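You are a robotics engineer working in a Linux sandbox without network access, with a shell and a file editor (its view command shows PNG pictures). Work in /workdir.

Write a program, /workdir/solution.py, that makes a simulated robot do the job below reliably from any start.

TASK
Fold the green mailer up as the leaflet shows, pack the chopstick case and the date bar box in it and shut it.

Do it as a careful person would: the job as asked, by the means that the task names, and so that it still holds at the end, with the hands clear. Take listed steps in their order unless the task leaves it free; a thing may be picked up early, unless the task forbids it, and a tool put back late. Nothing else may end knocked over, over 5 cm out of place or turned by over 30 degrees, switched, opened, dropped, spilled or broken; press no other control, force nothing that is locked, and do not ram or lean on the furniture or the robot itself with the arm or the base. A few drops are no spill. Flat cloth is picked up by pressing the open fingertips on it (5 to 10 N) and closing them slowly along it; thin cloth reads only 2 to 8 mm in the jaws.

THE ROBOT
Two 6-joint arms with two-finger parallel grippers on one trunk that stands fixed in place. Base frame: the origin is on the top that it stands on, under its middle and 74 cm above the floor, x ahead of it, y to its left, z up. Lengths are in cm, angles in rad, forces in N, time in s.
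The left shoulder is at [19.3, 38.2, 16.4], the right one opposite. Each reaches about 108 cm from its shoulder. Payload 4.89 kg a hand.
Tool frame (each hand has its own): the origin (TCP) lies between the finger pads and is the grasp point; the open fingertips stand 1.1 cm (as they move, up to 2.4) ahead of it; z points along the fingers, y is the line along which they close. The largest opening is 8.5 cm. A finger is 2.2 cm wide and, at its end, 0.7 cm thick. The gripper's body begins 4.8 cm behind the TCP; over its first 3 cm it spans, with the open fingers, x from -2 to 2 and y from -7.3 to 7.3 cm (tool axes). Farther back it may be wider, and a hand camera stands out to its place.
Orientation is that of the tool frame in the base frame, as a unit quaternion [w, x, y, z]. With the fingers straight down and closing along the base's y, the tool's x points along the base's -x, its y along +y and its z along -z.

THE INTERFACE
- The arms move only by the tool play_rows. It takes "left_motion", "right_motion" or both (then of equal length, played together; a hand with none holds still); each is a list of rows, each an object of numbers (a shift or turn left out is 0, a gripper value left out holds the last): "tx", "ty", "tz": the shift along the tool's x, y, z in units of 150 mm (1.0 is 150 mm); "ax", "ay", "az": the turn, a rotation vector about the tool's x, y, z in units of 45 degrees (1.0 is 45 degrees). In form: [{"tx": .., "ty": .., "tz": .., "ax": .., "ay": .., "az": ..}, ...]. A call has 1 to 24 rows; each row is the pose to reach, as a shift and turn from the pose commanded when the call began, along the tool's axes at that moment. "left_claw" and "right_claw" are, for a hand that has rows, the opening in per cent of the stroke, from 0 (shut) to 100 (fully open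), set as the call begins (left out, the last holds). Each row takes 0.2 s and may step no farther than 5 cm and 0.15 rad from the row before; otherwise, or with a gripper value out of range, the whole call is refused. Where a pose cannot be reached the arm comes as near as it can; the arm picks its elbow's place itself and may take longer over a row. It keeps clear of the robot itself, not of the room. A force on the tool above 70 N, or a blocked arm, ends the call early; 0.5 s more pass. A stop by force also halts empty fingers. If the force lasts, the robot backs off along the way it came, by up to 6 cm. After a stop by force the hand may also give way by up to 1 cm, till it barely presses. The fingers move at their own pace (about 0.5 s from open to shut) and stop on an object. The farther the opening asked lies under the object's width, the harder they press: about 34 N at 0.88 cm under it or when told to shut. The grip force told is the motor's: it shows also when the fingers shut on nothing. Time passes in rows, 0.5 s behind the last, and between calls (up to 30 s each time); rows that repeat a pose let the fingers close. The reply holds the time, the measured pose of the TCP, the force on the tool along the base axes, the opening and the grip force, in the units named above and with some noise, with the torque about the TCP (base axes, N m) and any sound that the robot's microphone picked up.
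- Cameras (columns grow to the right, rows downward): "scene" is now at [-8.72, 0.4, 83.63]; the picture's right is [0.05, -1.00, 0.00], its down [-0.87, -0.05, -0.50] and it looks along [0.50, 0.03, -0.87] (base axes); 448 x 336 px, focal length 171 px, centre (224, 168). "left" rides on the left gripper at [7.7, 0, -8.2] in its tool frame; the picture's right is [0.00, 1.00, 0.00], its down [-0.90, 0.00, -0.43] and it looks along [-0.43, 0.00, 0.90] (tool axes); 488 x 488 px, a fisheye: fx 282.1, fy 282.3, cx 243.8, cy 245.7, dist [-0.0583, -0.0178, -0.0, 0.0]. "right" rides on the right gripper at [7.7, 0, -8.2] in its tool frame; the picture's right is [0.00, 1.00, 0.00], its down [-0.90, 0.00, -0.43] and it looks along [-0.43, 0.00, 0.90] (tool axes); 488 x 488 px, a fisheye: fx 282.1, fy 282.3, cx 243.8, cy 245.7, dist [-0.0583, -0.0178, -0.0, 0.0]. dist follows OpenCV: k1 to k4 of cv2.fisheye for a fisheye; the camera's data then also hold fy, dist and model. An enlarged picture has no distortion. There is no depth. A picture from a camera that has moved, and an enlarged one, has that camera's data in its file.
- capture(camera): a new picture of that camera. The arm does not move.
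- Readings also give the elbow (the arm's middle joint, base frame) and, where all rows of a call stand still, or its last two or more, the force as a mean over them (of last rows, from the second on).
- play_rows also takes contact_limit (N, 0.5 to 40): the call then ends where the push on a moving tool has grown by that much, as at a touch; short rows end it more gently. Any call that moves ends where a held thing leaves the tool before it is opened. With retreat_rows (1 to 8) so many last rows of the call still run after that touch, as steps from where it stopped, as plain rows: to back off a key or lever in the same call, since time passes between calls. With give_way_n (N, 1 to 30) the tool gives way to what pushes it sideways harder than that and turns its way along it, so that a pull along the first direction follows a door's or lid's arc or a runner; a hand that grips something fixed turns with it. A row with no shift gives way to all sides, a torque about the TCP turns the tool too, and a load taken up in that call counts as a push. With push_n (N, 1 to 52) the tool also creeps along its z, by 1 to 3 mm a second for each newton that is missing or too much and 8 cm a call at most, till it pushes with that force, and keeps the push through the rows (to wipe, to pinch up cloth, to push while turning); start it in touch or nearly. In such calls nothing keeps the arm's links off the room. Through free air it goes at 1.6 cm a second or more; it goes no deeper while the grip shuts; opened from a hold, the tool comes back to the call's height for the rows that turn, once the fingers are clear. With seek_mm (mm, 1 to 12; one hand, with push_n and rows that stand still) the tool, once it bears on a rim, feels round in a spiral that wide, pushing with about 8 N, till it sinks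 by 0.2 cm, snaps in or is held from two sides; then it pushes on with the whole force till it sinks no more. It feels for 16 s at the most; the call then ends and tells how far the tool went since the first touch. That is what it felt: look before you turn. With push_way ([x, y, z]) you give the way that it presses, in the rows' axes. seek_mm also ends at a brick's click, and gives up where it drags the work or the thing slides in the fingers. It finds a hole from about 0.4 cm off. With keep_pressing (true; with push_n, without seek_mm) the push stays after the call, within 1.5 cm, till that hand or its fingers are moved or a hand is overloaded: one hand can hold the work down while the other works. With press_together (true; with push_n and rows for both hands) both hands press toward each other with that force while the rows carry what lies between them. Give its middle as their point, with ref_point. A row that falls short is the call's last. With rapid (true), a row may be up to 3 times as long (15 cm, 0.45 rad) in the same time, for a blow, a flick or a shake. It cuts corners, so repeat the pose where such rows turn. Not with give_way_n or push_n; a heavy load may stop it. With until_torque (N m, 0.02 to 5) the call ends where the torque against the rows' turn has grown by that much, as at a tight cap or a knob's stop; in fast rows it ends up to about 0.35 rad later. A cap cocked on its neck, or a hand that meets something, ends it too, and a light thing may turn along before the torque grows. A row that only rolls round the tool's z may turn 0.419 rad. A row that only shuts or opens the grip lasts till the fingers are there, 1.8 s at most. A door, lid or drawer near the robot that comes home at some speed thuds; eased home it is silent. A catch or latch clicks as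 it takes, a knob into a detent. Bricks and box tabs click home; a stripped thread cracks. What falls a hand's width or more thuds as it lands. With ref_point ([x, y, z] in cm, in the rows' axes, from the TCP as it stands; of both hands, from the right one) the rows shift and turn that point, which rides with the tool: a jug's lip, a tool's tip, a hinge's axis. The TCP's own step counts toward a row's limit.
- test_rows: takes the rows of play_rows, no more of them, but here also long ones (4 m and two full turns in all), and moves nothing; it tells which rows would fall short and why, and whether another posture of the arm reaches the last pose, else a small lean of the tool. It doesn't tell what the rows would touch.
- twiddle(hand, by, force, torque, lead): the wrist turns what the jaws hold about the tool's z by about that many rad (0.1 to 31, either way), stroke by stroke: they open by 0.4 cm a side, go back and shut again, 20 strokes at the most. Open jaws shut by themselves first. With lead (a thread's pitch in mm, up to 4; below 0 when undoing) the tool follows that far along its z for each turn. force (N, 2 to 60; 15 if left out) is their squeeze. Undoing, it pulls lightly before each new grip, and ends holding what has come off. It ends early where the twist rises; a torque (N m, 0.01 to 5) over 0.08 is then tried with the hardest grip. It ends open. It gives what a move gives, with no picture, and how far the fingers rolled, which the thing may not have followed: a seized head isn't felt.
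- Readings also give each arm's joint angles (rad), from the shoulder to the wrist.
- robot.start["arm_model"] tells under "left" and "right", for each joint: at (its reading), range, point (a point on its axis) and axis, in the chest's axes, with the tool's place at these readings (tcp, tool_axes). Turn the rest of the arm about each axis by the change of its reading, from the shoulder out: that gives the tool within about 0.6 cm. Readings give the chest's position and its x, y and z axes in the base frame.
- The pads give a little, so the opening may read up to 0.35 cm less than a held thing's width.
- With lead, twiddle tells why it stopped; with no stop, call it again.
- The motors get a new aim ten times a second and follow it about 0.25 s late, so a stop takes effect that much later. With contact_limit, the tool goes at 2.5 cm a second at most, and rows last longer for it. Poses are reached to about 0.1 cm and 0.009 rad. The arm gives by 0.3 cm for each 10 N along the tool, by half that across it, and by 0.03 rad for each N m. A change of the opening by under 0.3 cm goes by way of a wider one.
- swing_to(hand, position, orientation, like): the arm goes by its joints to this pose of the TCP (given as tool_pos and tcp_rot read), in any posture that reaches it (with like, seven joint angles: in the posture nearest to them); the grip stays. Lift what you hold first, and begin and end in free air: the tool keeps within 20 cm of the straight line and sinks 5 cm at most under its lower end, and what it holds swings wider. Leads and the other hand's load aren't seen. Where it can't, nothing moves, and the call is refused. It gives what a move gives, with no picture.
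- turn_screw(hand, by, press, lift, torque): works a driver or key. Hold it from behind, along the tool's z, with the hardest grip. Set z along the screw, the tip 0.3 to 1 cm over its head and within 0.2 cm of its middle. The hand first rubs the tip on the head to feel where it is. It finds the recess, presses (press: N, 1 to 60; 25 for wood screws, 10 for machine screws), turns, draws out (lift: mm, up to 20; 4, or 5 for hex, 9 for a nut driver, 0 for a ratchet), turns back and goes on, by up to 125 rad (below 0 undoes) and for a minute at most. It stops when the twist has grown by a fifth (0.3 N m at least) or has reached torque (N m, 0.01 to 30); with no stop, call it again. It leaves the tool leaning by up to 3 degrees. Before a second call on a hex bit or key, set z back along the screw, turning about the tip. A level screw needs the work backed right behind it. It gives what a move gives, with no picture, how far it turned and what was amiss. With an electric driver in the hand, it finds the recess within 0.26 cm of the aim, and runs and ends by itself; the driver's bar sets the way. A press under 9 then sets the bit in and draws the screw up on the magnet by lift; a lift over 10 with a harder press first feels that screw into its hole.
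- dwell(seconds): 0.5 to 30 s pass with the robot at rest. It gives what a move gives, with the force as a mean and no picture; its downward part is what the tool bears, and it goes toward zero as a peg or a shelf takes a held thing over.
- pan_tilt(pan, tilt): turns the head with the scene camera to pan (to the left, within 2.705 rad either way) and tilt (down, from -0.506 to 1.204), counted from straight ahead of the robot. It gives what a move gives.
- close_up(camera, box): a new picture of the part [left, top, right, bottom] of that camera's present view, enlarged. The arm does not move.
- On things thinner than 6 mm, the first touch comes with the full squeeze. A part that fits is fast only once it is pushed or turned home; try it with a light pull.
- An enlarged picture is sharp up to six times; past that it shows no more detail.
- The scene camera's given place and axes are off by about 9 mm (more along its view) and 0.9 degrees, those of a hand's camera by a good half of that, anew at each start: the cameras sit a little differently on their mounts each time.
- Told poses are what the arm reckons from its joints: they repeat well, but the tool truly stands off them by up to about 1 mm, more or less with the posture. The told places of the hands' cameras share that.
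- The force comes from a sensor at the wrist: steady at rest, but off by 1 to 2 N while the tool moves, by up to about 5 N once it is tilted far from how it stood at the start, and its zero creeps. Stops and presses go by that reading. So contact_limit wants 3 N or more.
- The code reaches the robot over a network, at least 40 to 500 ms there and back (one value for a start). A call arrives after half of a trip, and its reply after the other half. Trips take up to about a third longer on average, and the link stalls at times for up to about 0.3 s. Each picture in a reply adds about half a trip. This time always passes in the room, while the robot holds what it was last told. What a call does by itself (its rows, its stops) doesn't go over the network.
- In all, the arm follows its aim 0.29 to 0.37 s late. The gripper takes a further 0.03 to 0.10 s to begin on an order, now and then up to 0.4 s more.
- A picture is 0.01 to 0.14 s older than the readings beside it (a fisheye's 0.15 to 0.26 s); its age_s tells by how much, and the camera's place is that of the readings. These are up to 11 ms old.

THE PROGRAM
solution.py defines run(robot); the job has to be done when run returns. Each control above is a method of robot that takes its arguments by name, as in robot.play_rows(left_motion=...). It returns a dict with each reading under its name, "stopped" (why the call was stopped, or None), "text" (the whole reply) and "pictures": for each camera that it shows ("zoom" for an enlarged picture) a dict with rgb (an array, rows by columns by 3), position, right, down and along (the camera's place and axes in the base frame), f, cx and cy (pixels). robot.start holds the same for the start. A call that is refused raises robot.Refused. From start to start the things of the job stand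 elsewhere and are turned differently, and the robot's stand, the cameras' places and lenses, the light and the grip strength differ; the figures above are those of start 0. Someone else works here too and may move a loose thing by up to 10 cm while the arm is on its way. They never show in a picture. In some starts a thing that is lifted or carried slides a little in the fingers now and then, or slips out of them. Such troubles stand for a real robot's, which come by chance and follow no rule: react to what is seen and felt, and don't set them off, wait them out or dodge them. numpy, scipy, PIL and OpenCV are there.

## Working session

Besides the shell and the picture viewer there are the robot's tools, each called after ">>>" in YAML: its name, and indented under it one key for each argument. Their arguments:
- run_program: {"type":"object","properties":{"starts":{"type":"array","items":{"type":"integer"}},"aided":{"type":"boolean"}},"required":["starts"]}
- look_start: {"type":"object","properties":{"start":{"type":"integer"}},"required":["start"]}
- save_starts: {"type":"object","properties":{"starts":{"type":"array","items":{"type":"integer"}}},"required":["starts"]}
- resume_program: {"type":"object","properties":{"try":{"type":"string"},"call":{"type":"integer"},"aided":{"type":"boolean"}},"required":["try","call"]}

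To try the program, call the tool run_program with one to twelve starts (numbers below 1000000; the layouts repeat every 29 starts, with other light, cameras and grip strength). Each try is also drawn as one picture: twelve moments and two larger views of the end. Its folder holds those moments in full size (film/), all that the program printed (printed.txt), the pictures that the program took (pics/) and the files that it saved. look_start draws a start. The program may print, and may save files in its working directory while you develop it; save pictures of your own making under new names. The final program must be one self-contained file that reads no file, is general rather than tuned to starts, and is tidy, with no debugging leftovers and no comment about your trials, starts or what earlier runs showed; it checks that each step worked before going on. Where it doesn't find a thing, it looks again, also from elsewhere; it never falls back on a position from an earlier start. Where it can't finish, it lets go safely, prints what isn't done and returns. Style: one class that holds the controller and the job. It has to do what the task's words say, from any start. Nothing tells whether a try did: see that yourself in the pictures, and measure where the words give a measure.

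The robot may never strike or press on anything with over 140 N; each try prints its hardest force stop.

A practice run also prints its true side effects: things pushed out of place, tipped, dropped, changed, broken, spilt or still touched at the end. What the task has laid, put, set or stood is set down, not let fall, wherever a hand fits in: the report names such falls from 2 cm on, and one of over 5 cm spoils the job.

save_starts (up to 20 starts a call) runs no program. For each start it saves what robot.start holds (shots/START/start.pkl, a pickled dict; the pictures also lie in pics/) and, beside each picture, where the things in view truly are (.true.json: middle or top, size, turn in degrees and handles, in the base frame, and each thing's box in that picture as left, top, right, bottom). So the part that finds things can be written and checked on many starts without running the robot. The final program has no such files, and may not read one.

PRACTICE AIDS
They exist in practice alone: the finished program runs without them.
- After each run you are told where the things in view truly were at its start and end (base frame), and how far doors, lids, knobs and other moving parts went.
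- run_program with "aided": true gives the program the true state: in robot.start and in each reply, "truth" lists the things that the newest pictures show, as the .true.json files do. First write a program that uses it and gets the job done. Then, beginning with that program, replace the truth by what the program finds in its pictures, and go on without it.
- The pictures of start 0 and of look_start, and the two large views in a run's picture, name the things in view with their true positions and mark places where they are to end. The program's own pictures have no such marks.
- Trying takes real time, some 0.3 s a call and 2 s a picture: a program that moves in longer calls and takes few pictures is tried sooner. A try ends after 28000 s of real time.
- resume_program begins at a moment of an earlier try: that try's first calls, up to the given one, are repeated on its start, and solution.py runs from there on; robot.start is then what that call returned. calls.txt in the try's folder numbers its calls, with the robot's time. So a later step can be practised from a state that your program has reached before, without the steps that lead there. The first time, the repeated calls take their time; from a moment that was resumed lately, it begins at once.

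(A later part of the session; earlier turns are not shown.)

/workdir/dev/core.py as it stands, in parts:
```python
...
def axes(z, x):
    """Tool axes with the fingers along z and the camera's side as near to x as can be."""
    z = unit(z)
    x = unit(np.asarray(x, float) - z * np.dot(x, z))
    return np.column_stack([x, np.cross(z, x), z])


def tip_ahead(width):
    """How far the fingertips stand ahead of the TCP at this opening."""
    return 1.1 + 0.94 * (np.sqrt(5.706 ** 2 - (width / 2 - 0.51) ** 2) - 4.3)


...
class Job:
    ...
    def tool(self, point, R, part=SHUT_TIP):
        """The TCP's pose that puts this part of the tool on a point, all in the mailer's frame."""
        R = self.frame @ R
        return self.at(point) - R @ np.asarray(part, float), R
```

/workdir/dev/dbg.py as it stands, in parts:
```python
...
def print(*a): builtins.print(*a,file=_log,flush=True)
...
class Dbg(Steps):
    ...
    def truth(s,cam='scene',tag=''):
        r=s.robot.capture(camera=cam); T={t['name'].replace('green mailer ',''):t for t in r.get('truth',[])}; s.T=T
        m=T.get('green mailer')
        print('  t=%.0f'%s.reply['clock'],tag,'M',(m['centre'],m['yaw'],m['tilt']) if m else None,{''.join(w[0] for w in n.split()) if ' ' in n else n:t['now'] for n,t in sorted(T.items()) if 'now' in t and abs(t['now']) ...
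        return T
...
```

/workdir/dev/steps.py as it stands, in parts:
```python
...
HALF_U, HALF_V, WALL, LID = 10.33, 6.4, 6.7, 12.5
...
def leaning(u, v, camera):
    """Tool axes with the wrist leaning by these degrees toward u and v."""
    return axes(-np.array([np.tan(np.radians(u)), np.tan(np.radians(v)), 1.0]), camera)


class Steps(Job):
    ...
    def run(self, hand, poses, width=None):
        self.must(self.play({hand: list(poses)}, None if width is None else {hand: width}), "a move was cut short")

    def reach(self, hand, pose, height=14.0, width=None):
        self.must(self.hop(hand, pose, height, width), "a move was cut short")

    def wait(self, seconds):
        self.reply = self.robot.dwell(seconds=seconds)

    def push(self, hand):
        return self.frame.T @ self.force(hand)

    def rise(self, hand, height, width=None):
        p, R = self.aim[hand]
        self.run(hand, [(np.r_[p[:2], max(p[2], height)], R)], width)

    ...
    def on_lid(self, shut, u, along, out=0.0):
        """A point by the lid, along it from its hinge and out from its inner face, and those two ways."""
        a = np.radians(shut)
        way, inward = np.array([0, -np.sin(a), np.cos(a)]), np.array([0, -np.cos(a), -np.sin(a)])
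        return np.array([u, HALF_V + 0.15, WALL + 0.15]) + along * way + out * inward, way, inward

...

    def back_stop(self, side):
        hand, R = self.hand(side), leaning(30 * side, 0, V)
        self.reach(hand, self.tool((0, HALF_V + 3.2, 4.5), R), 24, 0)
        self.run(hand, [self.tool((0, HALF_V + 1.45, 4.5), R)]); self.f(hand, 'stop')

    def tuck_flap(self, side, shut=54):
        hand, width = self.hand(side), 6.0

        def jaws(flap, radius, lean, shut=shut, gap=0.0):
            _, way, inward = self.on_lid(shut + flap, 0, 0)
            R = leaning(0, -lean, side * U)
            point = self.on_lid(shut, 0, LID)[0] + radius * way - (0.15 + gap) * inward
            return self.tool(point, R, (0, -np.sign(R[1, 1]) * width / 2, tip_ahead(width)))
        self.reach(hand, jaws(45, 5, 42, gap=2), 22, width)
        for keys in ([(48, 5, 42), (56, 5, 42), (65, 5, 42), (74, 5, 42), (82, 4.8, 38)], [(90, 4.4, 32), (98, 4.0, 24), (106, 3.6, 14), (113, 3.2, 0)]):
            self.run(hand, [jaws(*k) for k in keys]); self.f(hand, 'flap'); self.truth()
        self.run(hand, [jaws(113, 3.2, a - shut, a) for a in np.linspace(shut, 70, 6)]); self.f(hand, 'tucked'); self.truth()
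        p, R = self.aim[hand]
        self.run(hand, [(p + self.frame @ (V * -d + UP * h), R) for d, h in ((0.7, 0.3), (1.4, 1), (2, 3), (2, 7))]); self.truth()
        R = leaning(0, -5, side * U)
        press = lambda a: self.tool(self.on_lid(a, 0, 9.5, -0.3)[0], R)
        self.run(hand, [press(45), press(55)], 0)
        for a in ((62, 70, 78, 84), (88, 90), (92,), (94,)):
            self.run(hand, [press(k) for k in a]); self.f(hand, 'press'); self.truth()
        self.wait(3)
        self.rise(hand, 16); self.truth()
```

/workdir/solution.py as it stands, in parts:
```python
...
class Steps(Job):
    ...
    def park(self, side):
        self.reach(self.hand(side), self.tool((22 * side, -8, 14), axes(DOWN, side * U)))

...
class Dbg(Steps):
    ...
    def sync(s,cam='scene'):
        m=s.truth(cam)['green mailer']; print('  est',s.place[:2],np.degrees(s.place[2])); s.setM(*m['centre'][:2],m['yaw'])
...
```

```bash
cd /workdir; cat dev/dbg.py dev/mk.sh dev/last.sh; echo ------; cat dev/dry.py; echo -----; cat dev/vis.py; echo ----; cat tmp/mont.py
```

```text
import os, builtins, pickle
np.set_printoptions(precision=2,suppress=True,linewidth=200)
_log=open('log.txt','w')
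def print(*a): builtins.print(*a,file=_log,flush=True)
START=int(os.getcwd().split('start')[-1].split('_')[0]) if 'start' in os.getcwd() else -1
class Dbg(Steps):
    def __init__(s,robot):
        if 'chest position' not in robot.start: robot.start.update(robot.dwell(seconds=0.5))
        super().__init__(robot)
        if s.model is None: s.model=ARM
        s.T={}
    def note(s,stopped,short):
        if stopped and 'changed by as much' not in stopped: print('STOP',stopped[:110])
        for k,v in s.reply.items():
            if 'out of reach' in k or 'sound' in k or 'hear' in k or 'micro' in k: print('  !!',k[:30],str(v)[:200])
        known=('clock','stopped','text','pictures','truth','chest','head pan','heard')
        for k,v in s.reply.items():
            if not k.startswith(('left_','right_','left joints','right joints')+known) and 'out of reach' not in k and 'sound' not in k: print('  ??',k[:60],str(v)[:200])
    def truth(s,cam='scene',tag=''):
        r=s.robot.capture(camera=cam); T={t['name'].replace('green mailer ',''):t for t in r.get('truth',[])}; s.T=T
        m=T.get('green mailer')
        print('  t=%.0f'%s.reply['clock'],tag,'M',(m['centre'],m['yaw'],m['tilt']) if m else None,{''.join(w[0] for w in n.split()) if ' ' in n else n:t['now'] for n,t in sorted(T.items()) if 'now' in t and abs(t['now'])>0.9 and (s.all or any(k in n for k in ('lid','flap','front wall','back wall')))},[(s.local(np.array(t['centre'])).round(1).tolist(),t['yaw'],t.get('tilt')) for n,t in T.items() if n in s.items and s.show])
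        return T
    def setM(s,x,y,yaw): s.place=np.array([x,y,np.radians(yaw)],float)
    def sync(s,cam='scene'):
        m=s.truth(cam)['green mailer']; print('  est',s.place[:2],np.degrees(s.place[2])); s.setM(*m['centre'][:2],m['yaw'])
    def f(s,h,tag=''):
        p,R=s.pose(h); w=s.reply[h+'_gripper_width']
        print(tag,h[0],'tip',s.local(p+R[:,2]*tip_ahead(w)),'err',s.frame.T@(p-s.aim[h][0]),'F',s.frame.T@s.force(h),'w',w)
    fine=False; all=True; show=False
    def dbg(s,h,tag=''):
        if s.fine: s.f(h,tag); s.truth()
    def ang(s,n,d):
        for c in ('scene','left','right'):
            T=s.truth(c)
            if n in T: return T[n]['now']
        return d
    def find(s,n):
        for c in ('scene','left','right'):
            T=s.truth(c)
            if n in T: s.items[n]=T[n]; break
        t=s.items[n]; print('  item',n,t['centre'],t['yaw']); return np.array(t['centre'][:2]),np.radians(t['yaw'])
    items={'chopstick case':{'centre':[20.5,-36.6,1],'yaw':145},'date bar box':{'centre':[19.1,33.5,1],'yaw':45}}
    def above(s,h,pose,z): return (np.r_[pose[0][:2],max(z,pose[0][2])],pose[1])
    def home(s):
        s.play({h:s.over(h,(np.array([42,36*k,26.]),axes(DOWN,(0,k,0))),26) for h,k in zip(HANDS,(1,-1))},{'left':0,'right':0})
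    def must(s,done,what):
        if not done:
            print('FAILED',what); s.f('left'); s.f('right'); s.truth('scene'); raise Trouble(what)
ARM={'left': {'at': [-1.29085, -0.35099, 0.0, 2.09056, 1.73992, 1.5708, -1.29085], 'range': [[-2.96706, 2.96706], [-1.65806, 1.95477], [0.0, 0.0], [0.03491, 2.86234], [-1.15192, 4.76475], [-2.96706, 2.96706], [-3.05433, 3.05433]], 'point': [[6.0, 42.0, 0.0], [19.26, 38.19, 0.0], [19.26, 38.19, 0.0], [2.64, 27.76, 39.91], [13.31, 64.9, 33.33], [25.52, 61.39, 33.33], [28.28, 71.01, 23.33]], 'axis': [[0.0, 0.0, -1.0], [-0.9611, 0.2763, 0.0], [0.0, 0.0, 0.0], [-0.9611, 0.2763, 0.0], [0.9611, -0.2763, 0.0], [0.2763, 0.9611, 0.0003], [-0.0002, -0.0003, 1.0]], 'slides': [False, False, False, False, False, False, False], 'tcp': [28.29, 71.01, 9.13], 'tool_axes': [[-1.0, -0.0001, -0.0002], [-0.0001, 1.0, 0.0003], [0.0002, 0.0003, -1.0]]}, 'right': {'at': [0.06056, 0.14678, 0.0, 1.64602, 1.79245, 1.57062, 0.06091], 'range': [[-2.96706, 2.96706], [-1.65806, 1.95477], [0.0, 0.0], [0.03491, 2.86234], [-1.15192, 4.76475], [-2.96706, 2.96706], [-3.05433, 3.05433]], 'point': [[6.0, -42.0, 0.0], [5.16, -28.23, 0.0], [5.16, -28.23, 0.0], [12.16, -40.92, 42.05], [50.33, -38.61, 33.41], [49.56, -25.93, 33.41], [59.54, -25.32, 23.41]], 'axis': [[0.0, 0.0, 1.0], [-0.0606, 0.9982, 0.0], [0.0, 0.0, 0.0], [-0.0606, 0.9982, 0.0], [0.0606, -0.9982, 0.0], [-0.9982, -0.0606, 0.0004], [-0.0004, 0.0001, -1.0]], 'slides': [False, False, False, False, False, False, False], 'tcp': [59.53, -25.32, 9.21], 'tool_axes': [[-1.0, 0.0002, 0.0004], [0.0002, 1.0, 0.0001], [-0.0004, 0.0001, -1.0]]}}

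def run(robot):
    try: main(Dbg(robot),robot)
    except Trouble: pass
cd /workdir; cat dev/core.py dev/steps.py dev/dbg.py - > solution.py; python3 -c "import ast;ast.parse(open('solution.py').read())"; date +%T
cd /workdir; date +%T; for D in $(ls -d runs/*/ | tail -${1:-1}); do echo $D; f=$(find $D -name log.txt); grep -v "^STOP stopped in row.*left the tool" $f | sed -e 's/: /:/g' -e "s/'//g" -e 's/, /,/g' -e 's/  */ /g' -e 's/\[ /[/g' -e 's/ \]/]/g' | cut -c1-${2:-200}; tail -1 $D/calls.txt; done
------
import pickle, inspect, builtins, numpy as np
exec(open('/workdir/dev/col.py').read())
def seg(X,a,c):
    t=np.clip((X-a)@(c-a)/((c-a)@(c-a)),0,1); return np.linalg.norm(X-a-t[:,None]*(c-a),axis=1).min()
def margins(o,hand,q):
    k=1 if hand=='left' else -1
    p,R,pts,ax=o.forward(hand,q)
    L=lambda a,b:np.linspace(a,b,8); sh=pts[1]; c=np.array([6,42*k,sh[2]]); el=pts[3]; el2=el+(sh-c)-((el-c)@ax[1])*ax[1]; foot=np.array([6,42*k,0.]); grip=L(pts[6],p-R[:,2]*5); cam=p+R@[7.7,0,-9]
    m=min(seg(L(pts[5],pts[6]),sh,el2)-14.2,seg(grip,c,sh)-12.5,seg(cam[None],c,sh)-10.1,seg(grip,foot,foot+[0,0,8])-17,seg(pts[4][None],foot,foot+[0,0,18])-14.4)
    X=np.vstack([L(pts[3],pts[4]),L(pts[4],pts[5]),L(pts[5],pts[6]),L(pts[6],p),cam])
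    A=np.vstack([X,el2])
    return dict(m=m,elx=min(el[0],el2[0]),y=-(A[:,1]*k).max(),x=-A[:,0].max(),z=np.vstack([pts[4:],cam+[0,0,3]])[:,2].min(),q6=175-abs(np.degrees(q[6])),mast=np.linalg.norm(X[:,:2],axis=1).min()),X
class Fake:
    class Refused(Exception): pass
    def __init__(s,k):
        s.start=pickle.load(open(f'/workdir/shots/{k}/start.pkl','rb')); s.o=Job(s.start and s); s.cmd=dict(s.o.aim); s.q={h:np.array(s.start[h+'_joint angles']) for h in HANDS}
        s.w={h:8.5 for h in HANDS}; s.t=0; s.log={}; s.X={h:margins(s.o,h,s.q[h])[1] for h in HANDS}
    def rep(s):
        r={'clock':s.t,'stopped':None,'text':'every row is in reach'}
        for h in HANDS:
            x,y,z,w=Rotation.from_matrix(s.cmd[h][1]).as_quat()
            r.update({h+'_tool_pos':s.cmd[h][0],h+'_tcp_rot':[w,x,y,z],h+'_contact_force':[0,0,0],h+'_ft_torque':[0,0,0],h+'_gripper_width':s.w[h],h+'_joint angles':s.q[h]})
        return r
    def dwell(s,seconds): s.t+=seconds+.5; return s.rep()
    def play_rows(s,**a):
        names=[f.function for f in inspect.stack(0)][::-1]; i=max([j for j,n in enumerate(names) if n in ('main','work')]); tag=names[i+1]
        if not s.log or not list(s.log)[-1].endswith(':'+tag): s.log[f'{len(s.log)}:{tag}']={}
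        D=s.log[list(s.log)[-1]]; c0=dict(s.cmd); n=0
        for h in HANDS:
            if h+'_claw' in a: s.w[h]=a[h+'_claw']*.085
        for j in range(24):
            for h in HANDS:
                rows=a.get(h+'_motion') or []
                if j>=len(rows): continue
                n=j+1; r=rows[j]; p,R=c0[h]
                s.cmd[h]=(p+R@np.array([r['tx'],r['ty'],r['tz']])*15,R@Rotation.from_rotvec(np.array([r['ax'],r['ay'],r['az']])*np.pi/4).as_matrix())
                s.q[h]=s.o.inverse(h,s.cmd[h],s.q[h]); M,s.X[h]=margins(s.o,h,s.q[h])
                M['miss']=-np.linalg.norm(s.o.forward(h,s.q[h])[0]-s.cmd[h][0]); M['other']=np.linalg.norm(s.X['left'][:,None]-s.X['right'][None],axis=2).min()
                for k,v in M.items(): D[h[0]+'.'+k]=min(D.get(h[0]+'.'+k,1e9),v)
        s.t+=.2*n+.7; return s.rep()
    LIM=dict(m=1.5,elx=-17,y=-58,x=-62,z=7,q6=5,mast=11,miss=-.2,other=11)
    def report(s,full=False):
        for n,D in s.log.items():
            bad=' '.join('%s %.1f'%(k,v) for k,v in D.items() if full or v<s.LIM[k[2:]])
            if bad: print('  ',n,bad)
        print('   t',round(s.t))
class Dry(Steps):
    fine=False
    def must(s,*a): pass
    def f(s,*a): pass
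    dbg=truth=sync=f
    def ang(s,n,d): return d
    def home(s): s.play({h:s.over(h,(np.array([42,36*k,26.]),axes(DOWN,(0,k,0))),26) for h,k in zip(HANDS,(1,-1))},{'left':0,'right':0})
-----
import numpy as np, cv2, json
from PIL import Image
def load(f):
    c=json.load(open(f.replace('.png','.json'))); c={k:(np.array(v) if isinstance(v,list) else v) for k,v in c.items()}
    c['rgb']=np.array(Image.open(f).convert('RGB')); return c
def project(c,P):
    d=np.asarray(P,float)-c['position']; x,y,z=d@c['right'],d@c['down'],d@c['along']
    if c.get('model')=='fisheye':
        r=np.hypot(x,y)+1e-9; t=np.arctan2(r,z); k=c['dist']; td=t*(1+k[0]*t**2+k[1]*t**4+k[2]*t**6+k[3]*t**8)
        td=np.where(t<1.25,td,9)
        return np.stack([c['f']*td*x/r+c['cx'],c['fy']*td*y/r+c['cy']],-1)
    z=np.where(z>1e-3,z,1e-3)
    return np.stack([c['f']*x/z+c['cx'],c['f']*y/z+c['cy']],-1)
def ortho(c,cen,yaw,ur,vr,s=20,z=0.3):
    u=np.arange(ur[0],ur[1],1/s); v=np.arange(vr[1],vr[0],-1/s); U,V=np.meshgrid(u,v); a=np.radians(yaw)
    P=np.stack([cen[0]+U*np.cos(a)-V*np.sin(a),cen[1]+U*np.sin(a)+V*np.cos(a),U*0+z],-1)
    p=project(c,P).astype(np.float32)
    return cv2.remap(c['rgb'],p[...,0],p[...,1],cv2.INTER_CUBIC)
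def grid(im,ur,vr,s,step=2):
    im=im.copy(); o=im.copy()
    for u in range(int(np.ceil(ur[0]/step))*step,int(ur[1])+1,step):
        x=int((u-ur[0])*s); cv2.line(o,(x,0),(x,im.shape[0]),(255,255,255),1); cv2.putText(im,str(u),(x+2,12),0,0.4,(255,255,0),1)
    for v in range(int(np.ceil(vr[0]/step))*step,int(vr[1])+1,step):
        y=int((vr[1]-v)*s); cv2.line(o,(0,y),(im.shape[1],y),(255,255,255),1); cv2.putText(im,str(v),(2,y-2),0,0.4,(255,255,0),1)
    return cv2.addWeighted(im,0.85,o,0.15,0)
----
import sys, numpy as np
from PIL import Image, ImageDraw
def mont(files, out, cols, scale=1.0, labels=None):
    ims=[Image.open(f).convert('RGB') if isinstance(f,str) else Image.fromarray(f) for f in files]
    ims=[i.resize((int(i.width*scale),int(i.height*scale)),Image.LANCZOS) for i in ims]
    w=max(i.width for i in ims);h=max(i.height for i in ims)
    rows=(len(ims)+cols-1)//cols
    M=Image.new('RGB',(w*cols,h*rows))
    d=ImageDraw.Draw(M)
    for k,i in enumerate(ims):
        M.paste(i,((k%cols)*w,(k//cols)*h))
        d.text(((k%cols)*w+3,(k//cols)*h+3),labels[k] if labels else (files[k][-28:] if isinstance(files[k],str) else str(k)),fill=(255,255,0))
    M.save(out)
if __name__=='__main__':
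    mont(sys.argv[4:],sys.argv[1],int(sys.argv[2]),float(sys.argv[3]))
```

```bash
cd /workdir; ls runs | tail -8; ls runs/035_start0 runs/035_start0/film; tail -60 runs/035_start0/calls.txt | cut -c1-110; bash dev/last.sh 1 220 | tail -60
```

```text
029_start0
030_start0
031_start0
032_start0
032_start29
033_start0
034_start0
035_start0
runs/035_start0:
calls.txt
film
film.png
log.txt
pics
printed.txt
solution.py

runs/035_start0/film:
00_363s.png
01_364s.png
02_382s.png
03_411s.png
04_438s.png
05_458s.png
06_467s.png
07_473s.png
08_489s.png
09_497s.png
10_499s.png
11_520s.png
277 431.8 s play_rows
278 434.9 s play_rows
279 435.8 s play_rows
280 438.1 s play_rows
281 438.3 s capture
282 443.4 s play_rows
283 444.5 s play_rows
284 449.7 s play_rows
285 450.8 s play_rows
286 451.9 s play_rows
287 453.4 s play_rows
288 453.5 s capture
289 457.7 s play_rows
290 457.8 s capture
291 459.7 s play_rows
292 459.8 s capture
293 461.6 s play_rows
294 461.7 s capture
295 465.4 s dwell
296 466.9 s play_rows
297 467.0 s capture
298 468.5 s play_rows
299 468.6 s capture
300 473.0 s play_rows
301 473.1 s capture
302 477.6 s play_rows
303 478.5 s play_rows
304 479.4 s play_rows
305 482.0 s play_rows
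306 482.9 s play_rows
307 484.6 s play_rows
308 484.6 s capture
309 486.6 s play_rows
310 486.7 s capture
311 488.6 s play_rows
312 488.8 s capture
313 490.3 s play_rows
314 491.8 s play_rows
315 491.9 s capture
316 493.9 s play_rows
317 495.9 s play_rows
318 496.1 s capture
319 497.2 s play_rows
320 497.3 s capture
321 498.3 s play_rows
322 498.4 s capture
323 499.3 s play_rows
324 499.4 s capture
325 503.1 s dwell
326 504.3 s play_rows
327 505.5 s play_rows
328 506.4 s play_rows
329 506.5 s capture
330 508.4 s play_rows
331 509.3 s play_rows
332 510.6 s play_rows
333 513.7 s play_rows
334 514.6 s play_rows
335 520.2 s dwell
336 520.3 s capture
19 right hand would fall short:row 19 (row 19:the arm would meet the robots body; short by 2.5 cm and 0.0 rad; no clear posture reaches the last pose from here; it does with the tool turned by [-0.157
model [-6.86 -32.07 55.69] 3.0024103605746078
20 every row is in reach
take right 50 -1 [0.82 -0.57 -0.]
gripped r tip [-37.27 9.06 1.21] err [0.14 0.08 0.07] F [-1.58 0.66 0.3] w 3.38
 t=382 M ([29.6,0.1,0.2],92.0,0) {fw:85.5,rlw:1.1} [([-28.9,1.9,1.0],179.0,0),([33.7,9.3,1.0],45.0,0)]
 item chopstick case [28.7,-28.8,1.0] 179.0
7 every row is in reach
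take right 25 -1 [1. -0.02 -0.]
gripped r tip [-28.8 1.92 0.85] err [0.05 0.02 0.09] F [-0.12 -0.7 0.4] w 3.38
set r tip [0.05 -1.52 1.3] err [0.06 -0.11 0.04] F [-0.65 1.42 -0.4] w 3.38
 t=393 M ([29.6,0.1,0.2],92.0,0) {bw:88.1,fw:85.5} [([0.0,-1.5,1.4],92.0,5),([33.7,9.3,1.0],45.0,0)]
out r tip [0.02 -2.64 10.11] err [0.05 -0.14 0.06] F [-0.55 1.42 -0.6] w 3.92
 t=395 M ([29.7,0.1,0.2],92.0,0) {bw:88.1,fw:85.5} [([0.0,-1.6,1.3],92.0,0),([33.7,9.3,1.0],45.0,0)]
 t=402 M ([29.7,0.1,0.2],92.0,0) {fw:85.5,rlw:1.1} [([0.0,-1.6,1.3],92.0,0),([33.7,9.3,1.0],45.0,0)]
 est [29.6 0.1] 92.0
side held l tip [10.02 -1.51 4.17] err [0.02 -0.02 -0.] F [-0.39 0.21 1.1] w 0.97
 t=411 M ([35.0,0.2,0.2],92.0,0) {bw:88.0,fw:85.5,rlw:1.1} []
 est [29.7 0.1] 92.0
flap pinched r tip [-3.91 6.86 21.04] err [0.09 -0.05 0.01] F [0.71 0.28 0.1] w 0.32
flap over r tip [-3.89 5. 19.14] err [0.09 -0.2 0.06] F [-3.92 -3.37 -0.5] w 0.29
 t=420 M ([35.0,0.2,0.2],92.0,0) {bw:88.0,fw:85.5,lid:1.2,rlw:1.1,tf:98.1} []
 t=428 M ([35.0,0.2,0.2],92.0,0) {bw:88.0,fw:85.5,lid:1.4,rlw:1.1,tf:53.5} []
 t=438 M ([35.0,0.1,0.2],92.0,0) {fw:85.4,rlw:1.1,tf:53.5} []
 est [35. 0.2] 92.0
wings pinched l tip [11.98 6.73 14.66] err [-0.02 0.04 0.03] F [0.12 0.5 -0.6] w 0.29
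 r tip [-11.91 6.64 14.68] err [0.09 -0.05 0.05] F [0.45 1.29 -0.2] w 0.29
 t=453 M ([35.0,0.2,0.2],92.0,0) {lid:1.2,tf:53.5} []
wings in l tip [8.94 2.71 14.18] err [0.02 -0.01 0.] F [1.62 0.54 2.4] w 0.29
 r tip [-8.9 2.63 14.2] err [0.01 -0.08 0.02] F [-2.63 -0.71 0.3] w 0.29
 t=458 M ([35.2,0.2,0.2],92.0,0) {llw:95.4,lid:9.9,rlw:96.2,tf:53.5} []
lid 36 l tip [8.92 -0.29 11.55] err [0. -0.01 0.02] F [2.48 -0.49 4.8] w 0.29
 r tip [-8.93 -0.35 11.6] err [-0.04 -0.08 0.07] F [-3.59 0.43 0.3] w 0.29
 t=460 M ([34.8,0.1,0.2],92.0,0) {llw:95.3,lid:34.8,rlw:95.9,tf:53.5} []
lid down l tip [8.98 -1.33 9.2] err [-0.01 0.06 0.03] F [1.75 -1.36 5.] w 0.29
 r tip [-9.05 -1.47 9.24] err [-0.04 -0.08 0.08] F [-3.02 -0.59 -0.6] w 0.32
 t=462 M ([34.7,0.0,0.2],92.0,0) {llw:93.9,lid:52.8,rlw:93.7,tf:53.5} []
 t=467 M ([34.7,0.1,0.2],92.0,0) {fw:85.4,llw:87.1,lid:35.7,rlw:87.1} []
 t=468 M ([34.7,0.1,0.2],92.0,0) {fw:85.4,llw:87.1,rlw:87.1,tf:53.5} []
 t=473 M ([34.7,0.1,0.2],92.0,0) {fw:85.4,llw:87.1,rlw:87.1,tf:53.5} []
 est [35. 0.1] 92.0
stop l tip [0. 7.81 4.48] err [-0.01 -0.06 -0.02] F [2.12 0.43 -0.9] w 0.0
flap r tip [0.01 -4.76 12.94] err [0. -0.12 0.21] F [-1.78 -5.04 5.4] w 6.12
 t=485 M ([34.4,0.0,0.2],92.0,0) {bw:91.1,fw:85.4,llw:87.2,lid:37.2,rlw:87.3,tf:106.1} []
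flap r tip [0.08 -2.26 12.86] err [0.06 -0.87 1.56] F [-3.5 -22.79 33.3] w 6.73
 t=487 M ([34.3,0.1,0.7],92.0,5) {bw:91.1,fw:85.4,llw:87.4,lid:38.4,rlw:87.5,tf:92.1} []
tucked r tip [0.1 -3.34 10.17] err [0.08 -1.02 1.23] F [-2.95 -27.21 25.3] w 6.77
 t=489 M ([34.3,0.1,0.8],92.0,6) {bw:91.1,fw:85.4,llw:88.3,lid:54.1,rlw:88.3,tf:92.5} []
 t=492 M ([34.4,0.0,0.2],91.0,0) {bw:91.0,fw:85.4,llw:87.2,lid:36.5,rlw:87.2,tf:58.3} []
press r tip [-0.03 -2.69 8.24] err [-0.02 0.21 -0.2] F [-1.11 -0.36 1.8] w 4.93
 t=496 M ([34.5,-0.1,0.2],92.0,0) {bw:91.1,fw:85.4,llw:88.5,lid:61.4,rlw:88.2,tf:122.1} []
press r tip [-0.03 -3.02 7.38] err [-0.02 -0.03 -0.05] F [0.41 -5.52 4.2] w 4.79
 t=497 M ([34.4,-0.1,0.2],92.0,0) {bw:91.1,fw:85.4,llw:88.6,lid:66.0,rlw:88.6,tf:120.4} []
press r tip [-0.01 -3.04 7.15] err [-0. -0.05 0.05] F [-0.32 -6.29 4.4] w 4.79
 t=498 M ([34.4,-0.1,0.2],92.0,0) {bw:91.1,fw:85.4,llw:88.6,lid:67.1,rlw:88.6,tf:120.9} []
press r tip [0.01 -3.12 6.76] err [0.02 -0.13 -0.01] F [-0.23 -6.6 4.8] w 4.82
 t=499 M ([34.4,-0.1,0.2],92.0,0) {bw:91.1,fw:85.4,llw:88.6,lid:68.7,rlw:88.6,tf:121.9} []
 t=506 M ([34.4,-0.1,0.2],92.0,0) {bw:90.9,fw:85.4,llw:88.0,lid:44.3,rlw:88.0,tf:99.4} []
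 t=520 M ([34.5,-0.4,0.2],91.0,0) {llw:88.0,lid:44.9,rlw:88.1,tf:71.4} []
336 520.3 s capture
```

View /workdir/start0/pics/000_scene.png

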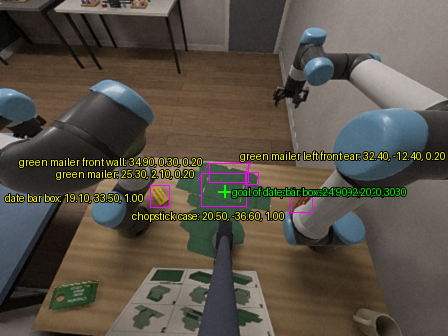

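View /workdir/runs/035_start0/film.png

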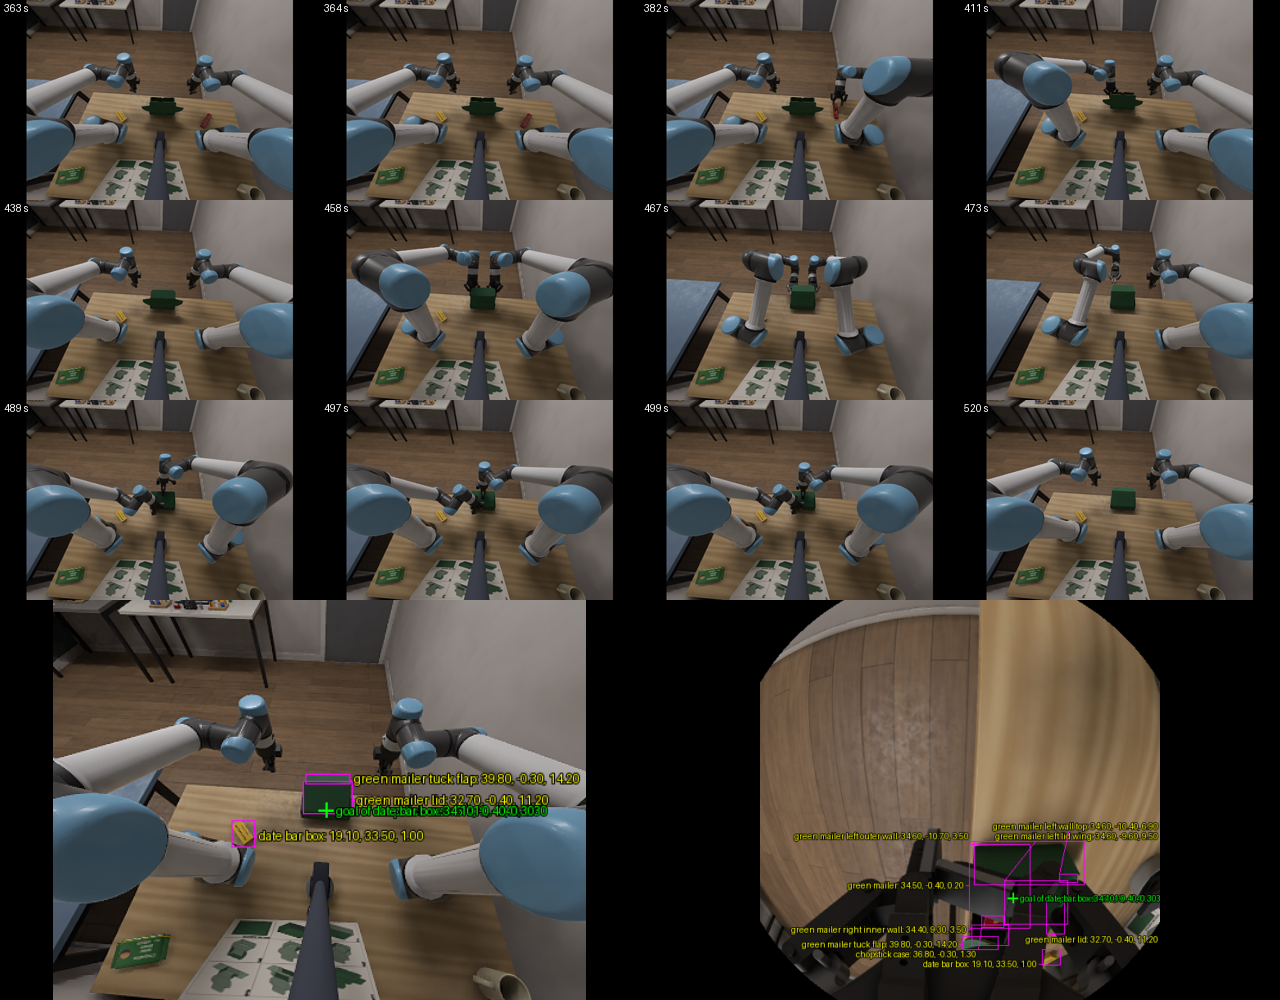

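```bash
cd /workdir; ls -t tmp | head -80; ls pics | head; cat runs/035_start0/printed.txt | tail -20
```

```text
d3.py
d2.py
d1.py
m.png
e10.py
e9.py
items.txt
e7.py
e8.py
e6.py
e2.py
e3.py
e5.py
reachD.pkl
e4.py
e1.py
g.png
mont.py
```

```bash
cd /workdir; ls runs/001_start0/pics runs/002_start0/pics runs/003_start0/pics | grep -v json | head -60; ls pics; ls dev
```

```text
col.py
core.py
dbg.py
dry.py
ear.py
last.sh
lib0.py
mk.sh
steps.py
vis.pyls: cannot access 'runs/001_start0/pics': No such file or directory
ls: cannot access 'runs/002_start0/pics': No such file or directory
ls: cannot access 'runs/003_start0/pics': No such file or directory
```

```bash
cd /workdir; ls runs | head -8; for d in $(ls runs | head -3); do echo $d; ls runs/$d/pics | grep -v json | head -20; done; find runs -name "*zoom*.png" | head
```

```text
002_start1
004_start15
005_start0
006_start0
007_start0
008_start0
009_start0
010_start0
002_start1
000_left.png
000_right.png
000_scene.png
004_start15
000_left.png
000_right.png
000_scene.png
001_scene.png
002_zoom.png
003_zoom.png
004_zoom.png
005_zoom.png
006_zoom.png
007_zoom.png
005_start0
000_left.png
000_right.png
000_scene.png
002_right.png
005_right.png
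007_right.png
008_scene.png
runs/016_start0/pics/011_zoom.png
runs/016_start0/pics/008_zoom.png
runs/016_start0/pics/005_zoom.png
runs/016_start0/pics/015_zoom.png
runs/004_start15/pics/004_zoom.png
runs/004_start15/pics/005_zoom.png
runs/004_start15/pics/007_zoom.png
runs/004_start15/pics/006_zoom.png
runs/004_start15/pics/003_zoom.png
runs/004_start15/pics/002_zoom.png
```

```bash
cd /workdir; python3 tmp/mont.py tmp/m.png 3 0.9 runs/004_start15/pics/00[2-7]_zoom.png; python3 -c "
from PIL import Image; print(Image.open('tmp/m.png').size)"
```

```text
(1209, 604)
```

View /workdir/tmp/m.png

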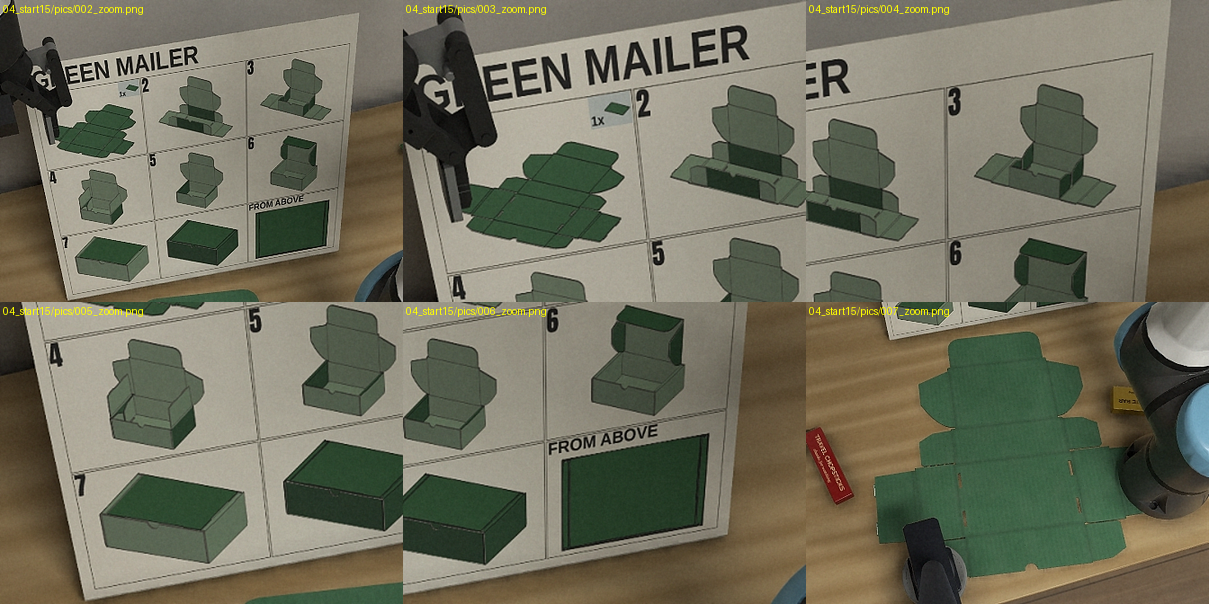

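```bash
cd /workdir; python3 - <<'E'
import re
s=open('dev/steps.py').read()
i=s.index('    def back_stop(self, side):')
s=s[:i]+'''    def back_stop(self, side):
        hand, R = self.hand(side), leaning(35 * side, 0, V)
        self.reach(hand, self.tool((0, HALF_V + 3.2, 5), R), 24, 0)
        self.run(hand, [self.tool((0, HALF_V + 1.4, 5), R)]); self.f(hand, 'stop')

    def tuck_flap(self, side):
        hand, width = self.hand(side), 5.0

        def astride(lid, flap, gap=0.0):
            """One fingertip on the lid and the other on the flap, with the crease between them."""
            crease, way, inward = self.on_lid(lid, 0, LID + 0.15 * np.tan(np.radians(flap / 2)), -0.15)
            behind, f = np.interp(flap, [53, 90, 113], [2, 3, 5]), np.radians(flap)
            ahead = np.sqrt(width ** 2 - (behind * np.sin(f)) ** 2) - behind * np.cos(f)
            a, b = crease - behind * way, crease + ahead * self.on_lid(lid + flap, 0, 0)[1]
            R = axes(np.cross(U, b - a), side * U)
            return self.tool((a + b) / 2, R, (0, 0, tip_ahead(width) + gap))
        self.reach(hand, astride(26, 50, 2), 23, width)
        self.run(hand, [astride(lid, 52) for lid in np.linspace(26, 48, 7)]); self.f(hand, 'caught'); self.truth()
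        self.run(hand, [astride(48, flap) for flap in np.linspace(52, 113, 10)]); self.f(hand, 'flap'); self.truth()
        self.run(hand, [astride(lid, 113) for lid in np.linspace(48, 70, 8)]); self.f(hand, 'tucked'); self.truth()
        self.run(hand, [astride(np.interp(flap, [50, 113], [76, 70]), flap) for flap in np.linspace(113, -10, 16)]); self.f(hand, 'freed'); self.truth()
        for a in ((80, 84, 88), (90,), (92,), (94,)):
            self.run(hand, [astride(k, -10) for k in a]); self.f(hand, 'press'); self.truth()
            if self.push(hand)[2] > 15: break
        self.wait(5); self.f(hand, 'held')
        self.run(hand, [astride(k, -10) for k in (90, 85, 80, 70)]); self.truth()
        self.rise(hand, 16); self.truth()
'''
open('dev/steps.py','w').write(s)
E
cat tmp/d3.py
```

```text
exec(open('dev/dry.py').read()); exec(open('tmp/items.txt').read())
import re
r=Fake(0); b=Dry(r)
def main(b): b.home()
main(b)
def parts(h,q):
    o=b;k=1 if h=='left' else -1
    p,R,pts,ax=o.forward(h,q)
    L=lambda a,b:np.linspace(a,b,8); sh=pts[1]; c=np.array([6,42*k,sh[2]]); el=pts[3]; el2=el+(sh-c)-((el-c)@ax[1])*ax[1]; foot=np.array([6,42*k,0.]); grip=L(pts[6],p-R[:,2]*5); cam=p+R@[7.7,0,-9]
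    return np.array([seg(L(pts[5],pts[6]),sh,el2)-14.2,seg(grip,c,sh)-12.5,seg(cam[None],c,sh)-10.1,seg(grip,foot,foot+[0,0,8])-20.1,seg(pts[4][None],foot,foot+[0,0,18])-14.4]),el[0],np.degrees(q[3]),np.degrees(q[6])
def solve(h,pose):
    q=b.reply[h+'_joint angles']
    for p in b.over(h,pose,11): q=b.inverse(h,p,q)
    return q
lines=[l for l in open('runs/032_start29/log.txt') if 'near' in l]
rows=[]
for (k,n,x,y,a),l in zip(ITEMS,lines):
    res=l.split('near')[1].split('|')[0].split()
    out=unit(np.array([x-6,y+42,0])); ax=spin(UP,np.radians(a))@U; ax=ax*np.sign(ax@out)
    for i,lean in enumerate((25,0)):
        rr=res[2*i:2*i+2]; st='ok' if 'ok' in rr else 'B' if any(s[0]=='B' and 'p' not in s for s in rr) else '?'
        cam=1 if rr[0]=='ok' else -1
        z=-(UP*np.cos(np.radians(lean))+ax*np.sin(np.radians(lean))); R=axes(z,cam*ax)
        P,el,q3,q6=parts('right',solve('right',(np.array([x,y,0.9])-2.1*z,R)))
        rows.append((st,P.min(),k,n,lean,P.round(1),round(q3)))
for t in sorted(rows,key=lambda t:t[1]):
    if (t[0]=='ok' and t[1]<1) or (t[0]=='B' and t[1]>-3.5): print(t[0],*t[2:])
print()
for g in b.grasps((10.5,4.6,2),np.array([19.1,33.5]),np.radians(45)):
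    P,el,q3,q6=parts(g[0],solve(g[0],g[4])); print(g[1],g[2],g[3].round(1),P.round(1),round(el),round(q3),round(q6))
```

```bash
cd /workdir; bash dev/mk.sh <<'E'
def main(b,robot):
    b.all=False
    b.sync()
    b.back_stop(1)
    b.tuck_flap(-1)
    b.run('left',[b.tool((0,HALF_V+4,6),leaning(35,0,V)),b.tool((6,HALF_V+4,14),leaning(35,0,V))])
    b.park(-1); b.park(1)
    b.wait(20); b.all=True; b.truth(); b.truth('left')
E
tail -32 runs/035_start0/solution.py | head -30
```

```text
17:30:56
            T=s.truth(c)
            if n in T: s.items[n]=T[n]; break
        t=s.items[n]; print('  item',n,t['centre'],t['yaw']); return np.array(t['centre'][:2]),np.radians(t['yaw'])
    items={'chopstick case':{'centre':[20.5,-36.6,1],'yaw':145},'date bar box':{'centre':[19.1,33.5,1],'yaw':45}}
    def above(s,h,pose,z): return (np.r_[pose[0][:2],max(z,pose[0][2])],pose[1])
    def home(s):
        s.play({h:s.over(h,(np.array([42,36*k,26.]),axes(DOWN,(0,k,0))),26) for h,k in zip(HANDS,(1,-1))},{'left':0,'right':0})
    def must(s,done,what):
        if not done:
            print('FAILED',what); s.f('left'); s.f('right'); s.truth('scene'); raise Trouble(what)
ARM={'left': {'at': [-1.29085, -0.35099, 0.0, 2.09056, 1.73992, 1.5708, -1.29085], 'range': [[-2.96706, 2.96706], [-1.65806, 1.95477], [0.0, 0.0], [0.03491, 2.86234], [-1.15192, 4.76475], [-2.96706, 2.96706], [-3.05433, 3.05433]], 'point': [[6.0, 42.0, 0.0], [19.26, 38.19, 0.0], [19.26, 38.19, 0.0], [2.64, 27.76, 39.91], [13.31, 64.9, 33.33], [25.52, 61.39, 33.33], [28.28, 71.01, 23.33]], 'axis': [[0.0, 0.0, -1.0], [-0.9611, 0.2763, 0.0], [0.0, 0.0, 0.0], [-0.9611, 0.2763, 0.0], [0.9611, -0.2763, 0.0], [0.2763, 0.9611, 0.0003], [-0.0002, -0.0003, 1.0]], 'slides': [False, False, False, False, False, False, False], 'tcp':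 [28.29, 71.01, 9.13], 'tool_axes': [[-1.0, -0.0001, -0.0002], [-0.0001, 1.0, 0.0003], [0.0002, 0.0003, -1.0]]}, 'right': {'at': [0.06056, 0.14678, 0.0, 1.64602, 1.79245, 1.57062, 0.06091], 'range': [[-2.96706, 2.96706], [-1.65806, 1.95477], [0.0, 0.0], [0.03491, 2.86234], [-1.15192, 4.76475], [-2.96706, 2.96706], [-3.05433, 3.05433]], 'point': [[6.0, -42.0, 0.0], [5.16, -28.23, 0.0], [5.16, -28.23, 0.0], [12.16, -40.92, 42.05], [50.33, -38.61, 33.41], [49.56, -25.93, 33.41], [59.54, -25.32, 23.41]], 'axis': [[0.0, 0.0, 1.0], [-0.0606, 0.9982, 0.0], [0.0, 0.0, 0.0], [-0.0606, 0.9982, 0.0], [0.0606, -0.9982, 0.0], [-0.9982, -0.0606, 0.0004], [-0.0004, 0.0001, -1.0]], 'slides': [False, False, False, False, False, False, False], 'tcp': [59.53, -25.32, 9.21], 'tool_axes': [[-1.0, 0.0002, 0.0004], [0.0002, 1.0, 0.0001], [-0.0004, 0.0001, -1.0]]}}

def run(robot):
    try: main(Dbg(robot),robot)
    except Trouble: pass
def main(b,robot):
    b.sync(); b.all=False; b.show=True
    try:
        s=b.pack('date bar box',(10.5,4.6,2.0),-0.5,0); b.sync(); b.shove_back(s,4.6); b.park(s); b.sync()
    except Trouble as e:
        print(e)
        for s in (1,-1): b.rise(b.hand(s),14); b.park(s)
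    try:
        s=b.pack('chopstick case',(14,3.4,1.9),-1.4,5); b.park(s); b.sync()
    except Trouble as e:
        print(e)
        for s in (1,-1): b.rise(b.hand(s),14); b.park(s)
    b.show=False
    b.hold_side(1); p,R=b.aim['left']; b.run('left',[(p+U*d,R) for d in (1,2,3,4,5.4)]); b.sync()
    b.fold_flap(-1); b.let_go('left',3.5); b.park(1); b.park(-1); b.sync()
```

>>> resume_program:
  try: "035_start0"
  call: 301
  aided: true

```text
start 0: the program ran to its end; ended at 535 s after 33 calls; force stops 0; side effects: none; picture: runs/036_start0/film.png
truly, at the start (base frame, cm): green mailer middle [25.3, 2.1, 0.2], turned 79.0 degrees; chopstick case middle [20.5, -36.6, 1.0], turned 145.0 degrees; green mailer inside top [24.9, 2.2, 0.3], turned 79.0 degrees; date bar box middle [19.1, 33.5, 1.0], turned 45.0 degrees; green mailer left front ear middle [32.4, -12.4, 0.2], turned to -0.0 degrees (shut 90.0, open 0.0); green mailer front wall middle [34.9, 0.3, 0.2], turned to 0.0 degrees (shut 90.0, open 0.0)
truly, at the end (base frame, cm): date bar box middle [19.1, 33.5, 1.0], turned 45.0 degrees; green mailer left wall top middle [36.6, -9.9, 6.9], turned to 87.1 degrees (shut 90.0, open 0.0); green mailer right wall top middle [35.5, 10.1, 6.9], turned to 88.1 degrees (shut 90.0, open 0.0); green mailer right front ear middle [39.3, 10.3, 3.6], turned to 89.5 degrees (shut 90.0, open 0.0); green mailer left front ear middle [40.4, -9.7, 3.6], turned to 89.5 degrees (shut 90.0, open 0.0); green mailer left outer wall middle [36.6, -10.2, 3.5], turned to 89.6 degrees (shut 90.0, open 0.0); green mailer right outer wall middle [35.5, 10.4, 3.5], turned to 89.6 degrees (shut 90.0, open 0.0); green mailer right inner wall middle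 [35.6, 9.8, 3.6], turned to 92.2 degrees (shut 90.0, open 0.0); green mailer lid middle [36.1, 0.1, 6.6], turned to 91.0 degrees (shut 90.0, open 0.0); green mailer front wall middle [42.8, 0.5, 3.5], turned to 85.0 degrees (shut 90.0, open 0.0); green mailer tuck flap middle [42.2, 0.4, 3.4], turned to 88.5 degrees (shut 90.0, open 0.0); green mailer back wall middle [29.8, -0.2, 3.5], turned to 91.1 degrees (shut 90.0, open 0.0)
truly, parts that move: green mailer left front ear turns from 90 (shut) to 0 (open) degrees: -0 at the start, -0 to 89.5 on the way, 89.5 at the end; green mailer front wall turns from 90 (shut) to 0 (open) degrees: 0 at the start, 0 to 85.5 on the way, 85 at the end; green mailer left wall top turns from 90 (shut) to 0 (open) degrees: 89.8 at the start, 87.1 to 89.8 on the way, 87.1 at the end; green mailer right wall top turns from 90 (shut) to 0 (open) degrees: 92 at the start, 88.1 to 92 on the way, 88.1 at the end; green mailer right front ear turns from 90 (shut) to 0 (open) degrees: 89.5 at the start, 89.5 to 89.6 on the way, 89.5 at the end; green mailer left lid wing turns from 90 (shut) to 0 (open) degrees: 0.1 at the start, -0.5 to 95.4 on the way, 88.1 at the end; green mailer right lid wing turns from 90 (shut) to 0 (open) degrees: 1.1 at the start, 0.4 to 96.2 on the way, 88.1 at the end; green mailer left outer wall turns from 90 (shut) to 0 (open) degrees: 89.6 at the start, 89.6 to 89.6 on the way, 89.6 at the end
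```

```bash
cd /workdir; bash dev/last.sh 1 220
```

```text
17:35:52
runs/036_start0/
 t=473 M ([34.7,0.1,0.2],92.0,0) {fw:85.4,llw:87.1,rlw:87.1,tf:53.5} []
 est [0. 0.] 0.0
stop l tip [-0.01 7.81 5.05] err [-0.01 -0. 0.05] F [1.83 0.74 -0.8] w 0.0
caught r tip [0.1 -3.75 14.53] err [0.08 -0.07 0.13] F [0.31 0.29 1.6] w 5.0
 t=484 M ([34.9,0.0,0.2],92.0,0) {bw:91.1,fw:85.4,llw:88.0,lid:44.3,rlw:88.0,tf:57.4} []
flap r tip [0.09 -1.73 12.17] err [0.08 -0.13 0.2] F [0.27 -3.71 2.2] w 5.08
 t=487 M ([34.4,0.0,0.2],92.0,0) {bw:91.1,fw:85.4,llw:88.1,lid:46.8,rlw:88.1,tf:106.2} []
tucked r tip [0.11 -3.07 8.74] err [0.1 -0.15 0.2] F [-0.66 -1.68 3.5] w 5.08
 t=490 M ([34.4,0.1,0.2],92.0,0) {bw:91.1,fw:85.4,llw:88.6,lid:67.1,rlw:88.6,tf:107.2} []
freed r tip [0.12 -5.99 10.58] err [0.11 -0.04 0.19] F [-0.08 0.6 2.7] w 5.0
 t=494 M ([36.1,0.1,0.2],93.0,0) {bw:91.1,fw:85.1,llw:88.7,lid:71.1,rlw:88.7,tf:99.3} []
press r tip [0.14 -6.47 7.87] err [0.13 -0.08 0.16] F [0.56 -1.02 2.3] w 5.0
 t=495 M ([36.1,0.1,0.2],93.0,0) {bw:91.1,fw:85.0,llw:88.6,lid:85.5,rlw:88.5,tf:92.9} []
press r tip [0.14 -6.55 7.46] err [0.14 -0.11 0.19] F [-1.24 -1.16 2.5] w 5.0
 t=496 M ([36.1,0.1,0.2],93.0,0) {bw:91.1,fw:85.0,llw:88.1,lid:87.7,rlw:88.1,tf:91.3} []
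press r tip [0.15 -6.54 6.98] err [0.13 -0.11 0.17] F [0.27 -0.81 2.7] w 5.0
 t=497 M ([36.1,0.1,0.2],93.0,0) {bw:91.1,fw:85.0,llw:88.1,lid:90.0,rlw:88.1,tf:89.4} []
press r tip [0.15 -6.49 6.71] err [0.13 -0.07 0.35] F [-0.66 1.22 7.9] w 5.04
 t=498 M ([36.1,0.1,0.2],93.0,0) {bw:91.1,fw:85.0,llw:88.1,lid:91.0,rlw:88.1,tf:88.5} []
held r tip [0.15 -6.5 6.71] err [0.13 -0.08 0.35] F [-0.46 1.02 7.9] w 5.04
 t=506 M ([36.1,0.1,0.2],93.0,0) {bw:91.1,fw:85.0,llw:88.1,lid:91.0,rlw:88.1,tf:88.5} []
 t=507 M ([36.1,0.1,0.2],93.0,0) {bw:91.1,fw:85.0,llw:88.1,lid:91.0,rlw:88.1,tf:88.5} []
 t=535 M ([36.1,0.1,0.2],93.0,0) {lfe:89.5,liw:93.3,llw:88.1,low:89.6,lwt:87.1,lid:91.0,rbe:89.6,rfe:89.5,riw:92.2,rlw:88.1,row:89.6,rwt:88.1} []
 t=535 M ([36.1,0.1,0.2],93.0,0) {fw:85.0,lfe:89.5,llw:88.1,low:89.6,lwt:87.1,lid:91.0,rbe:89.6,rfe:89.5,riw:92.2,rlw:88.1,row:89.6,rwt:88.1} []
334 535.3 s capture
```

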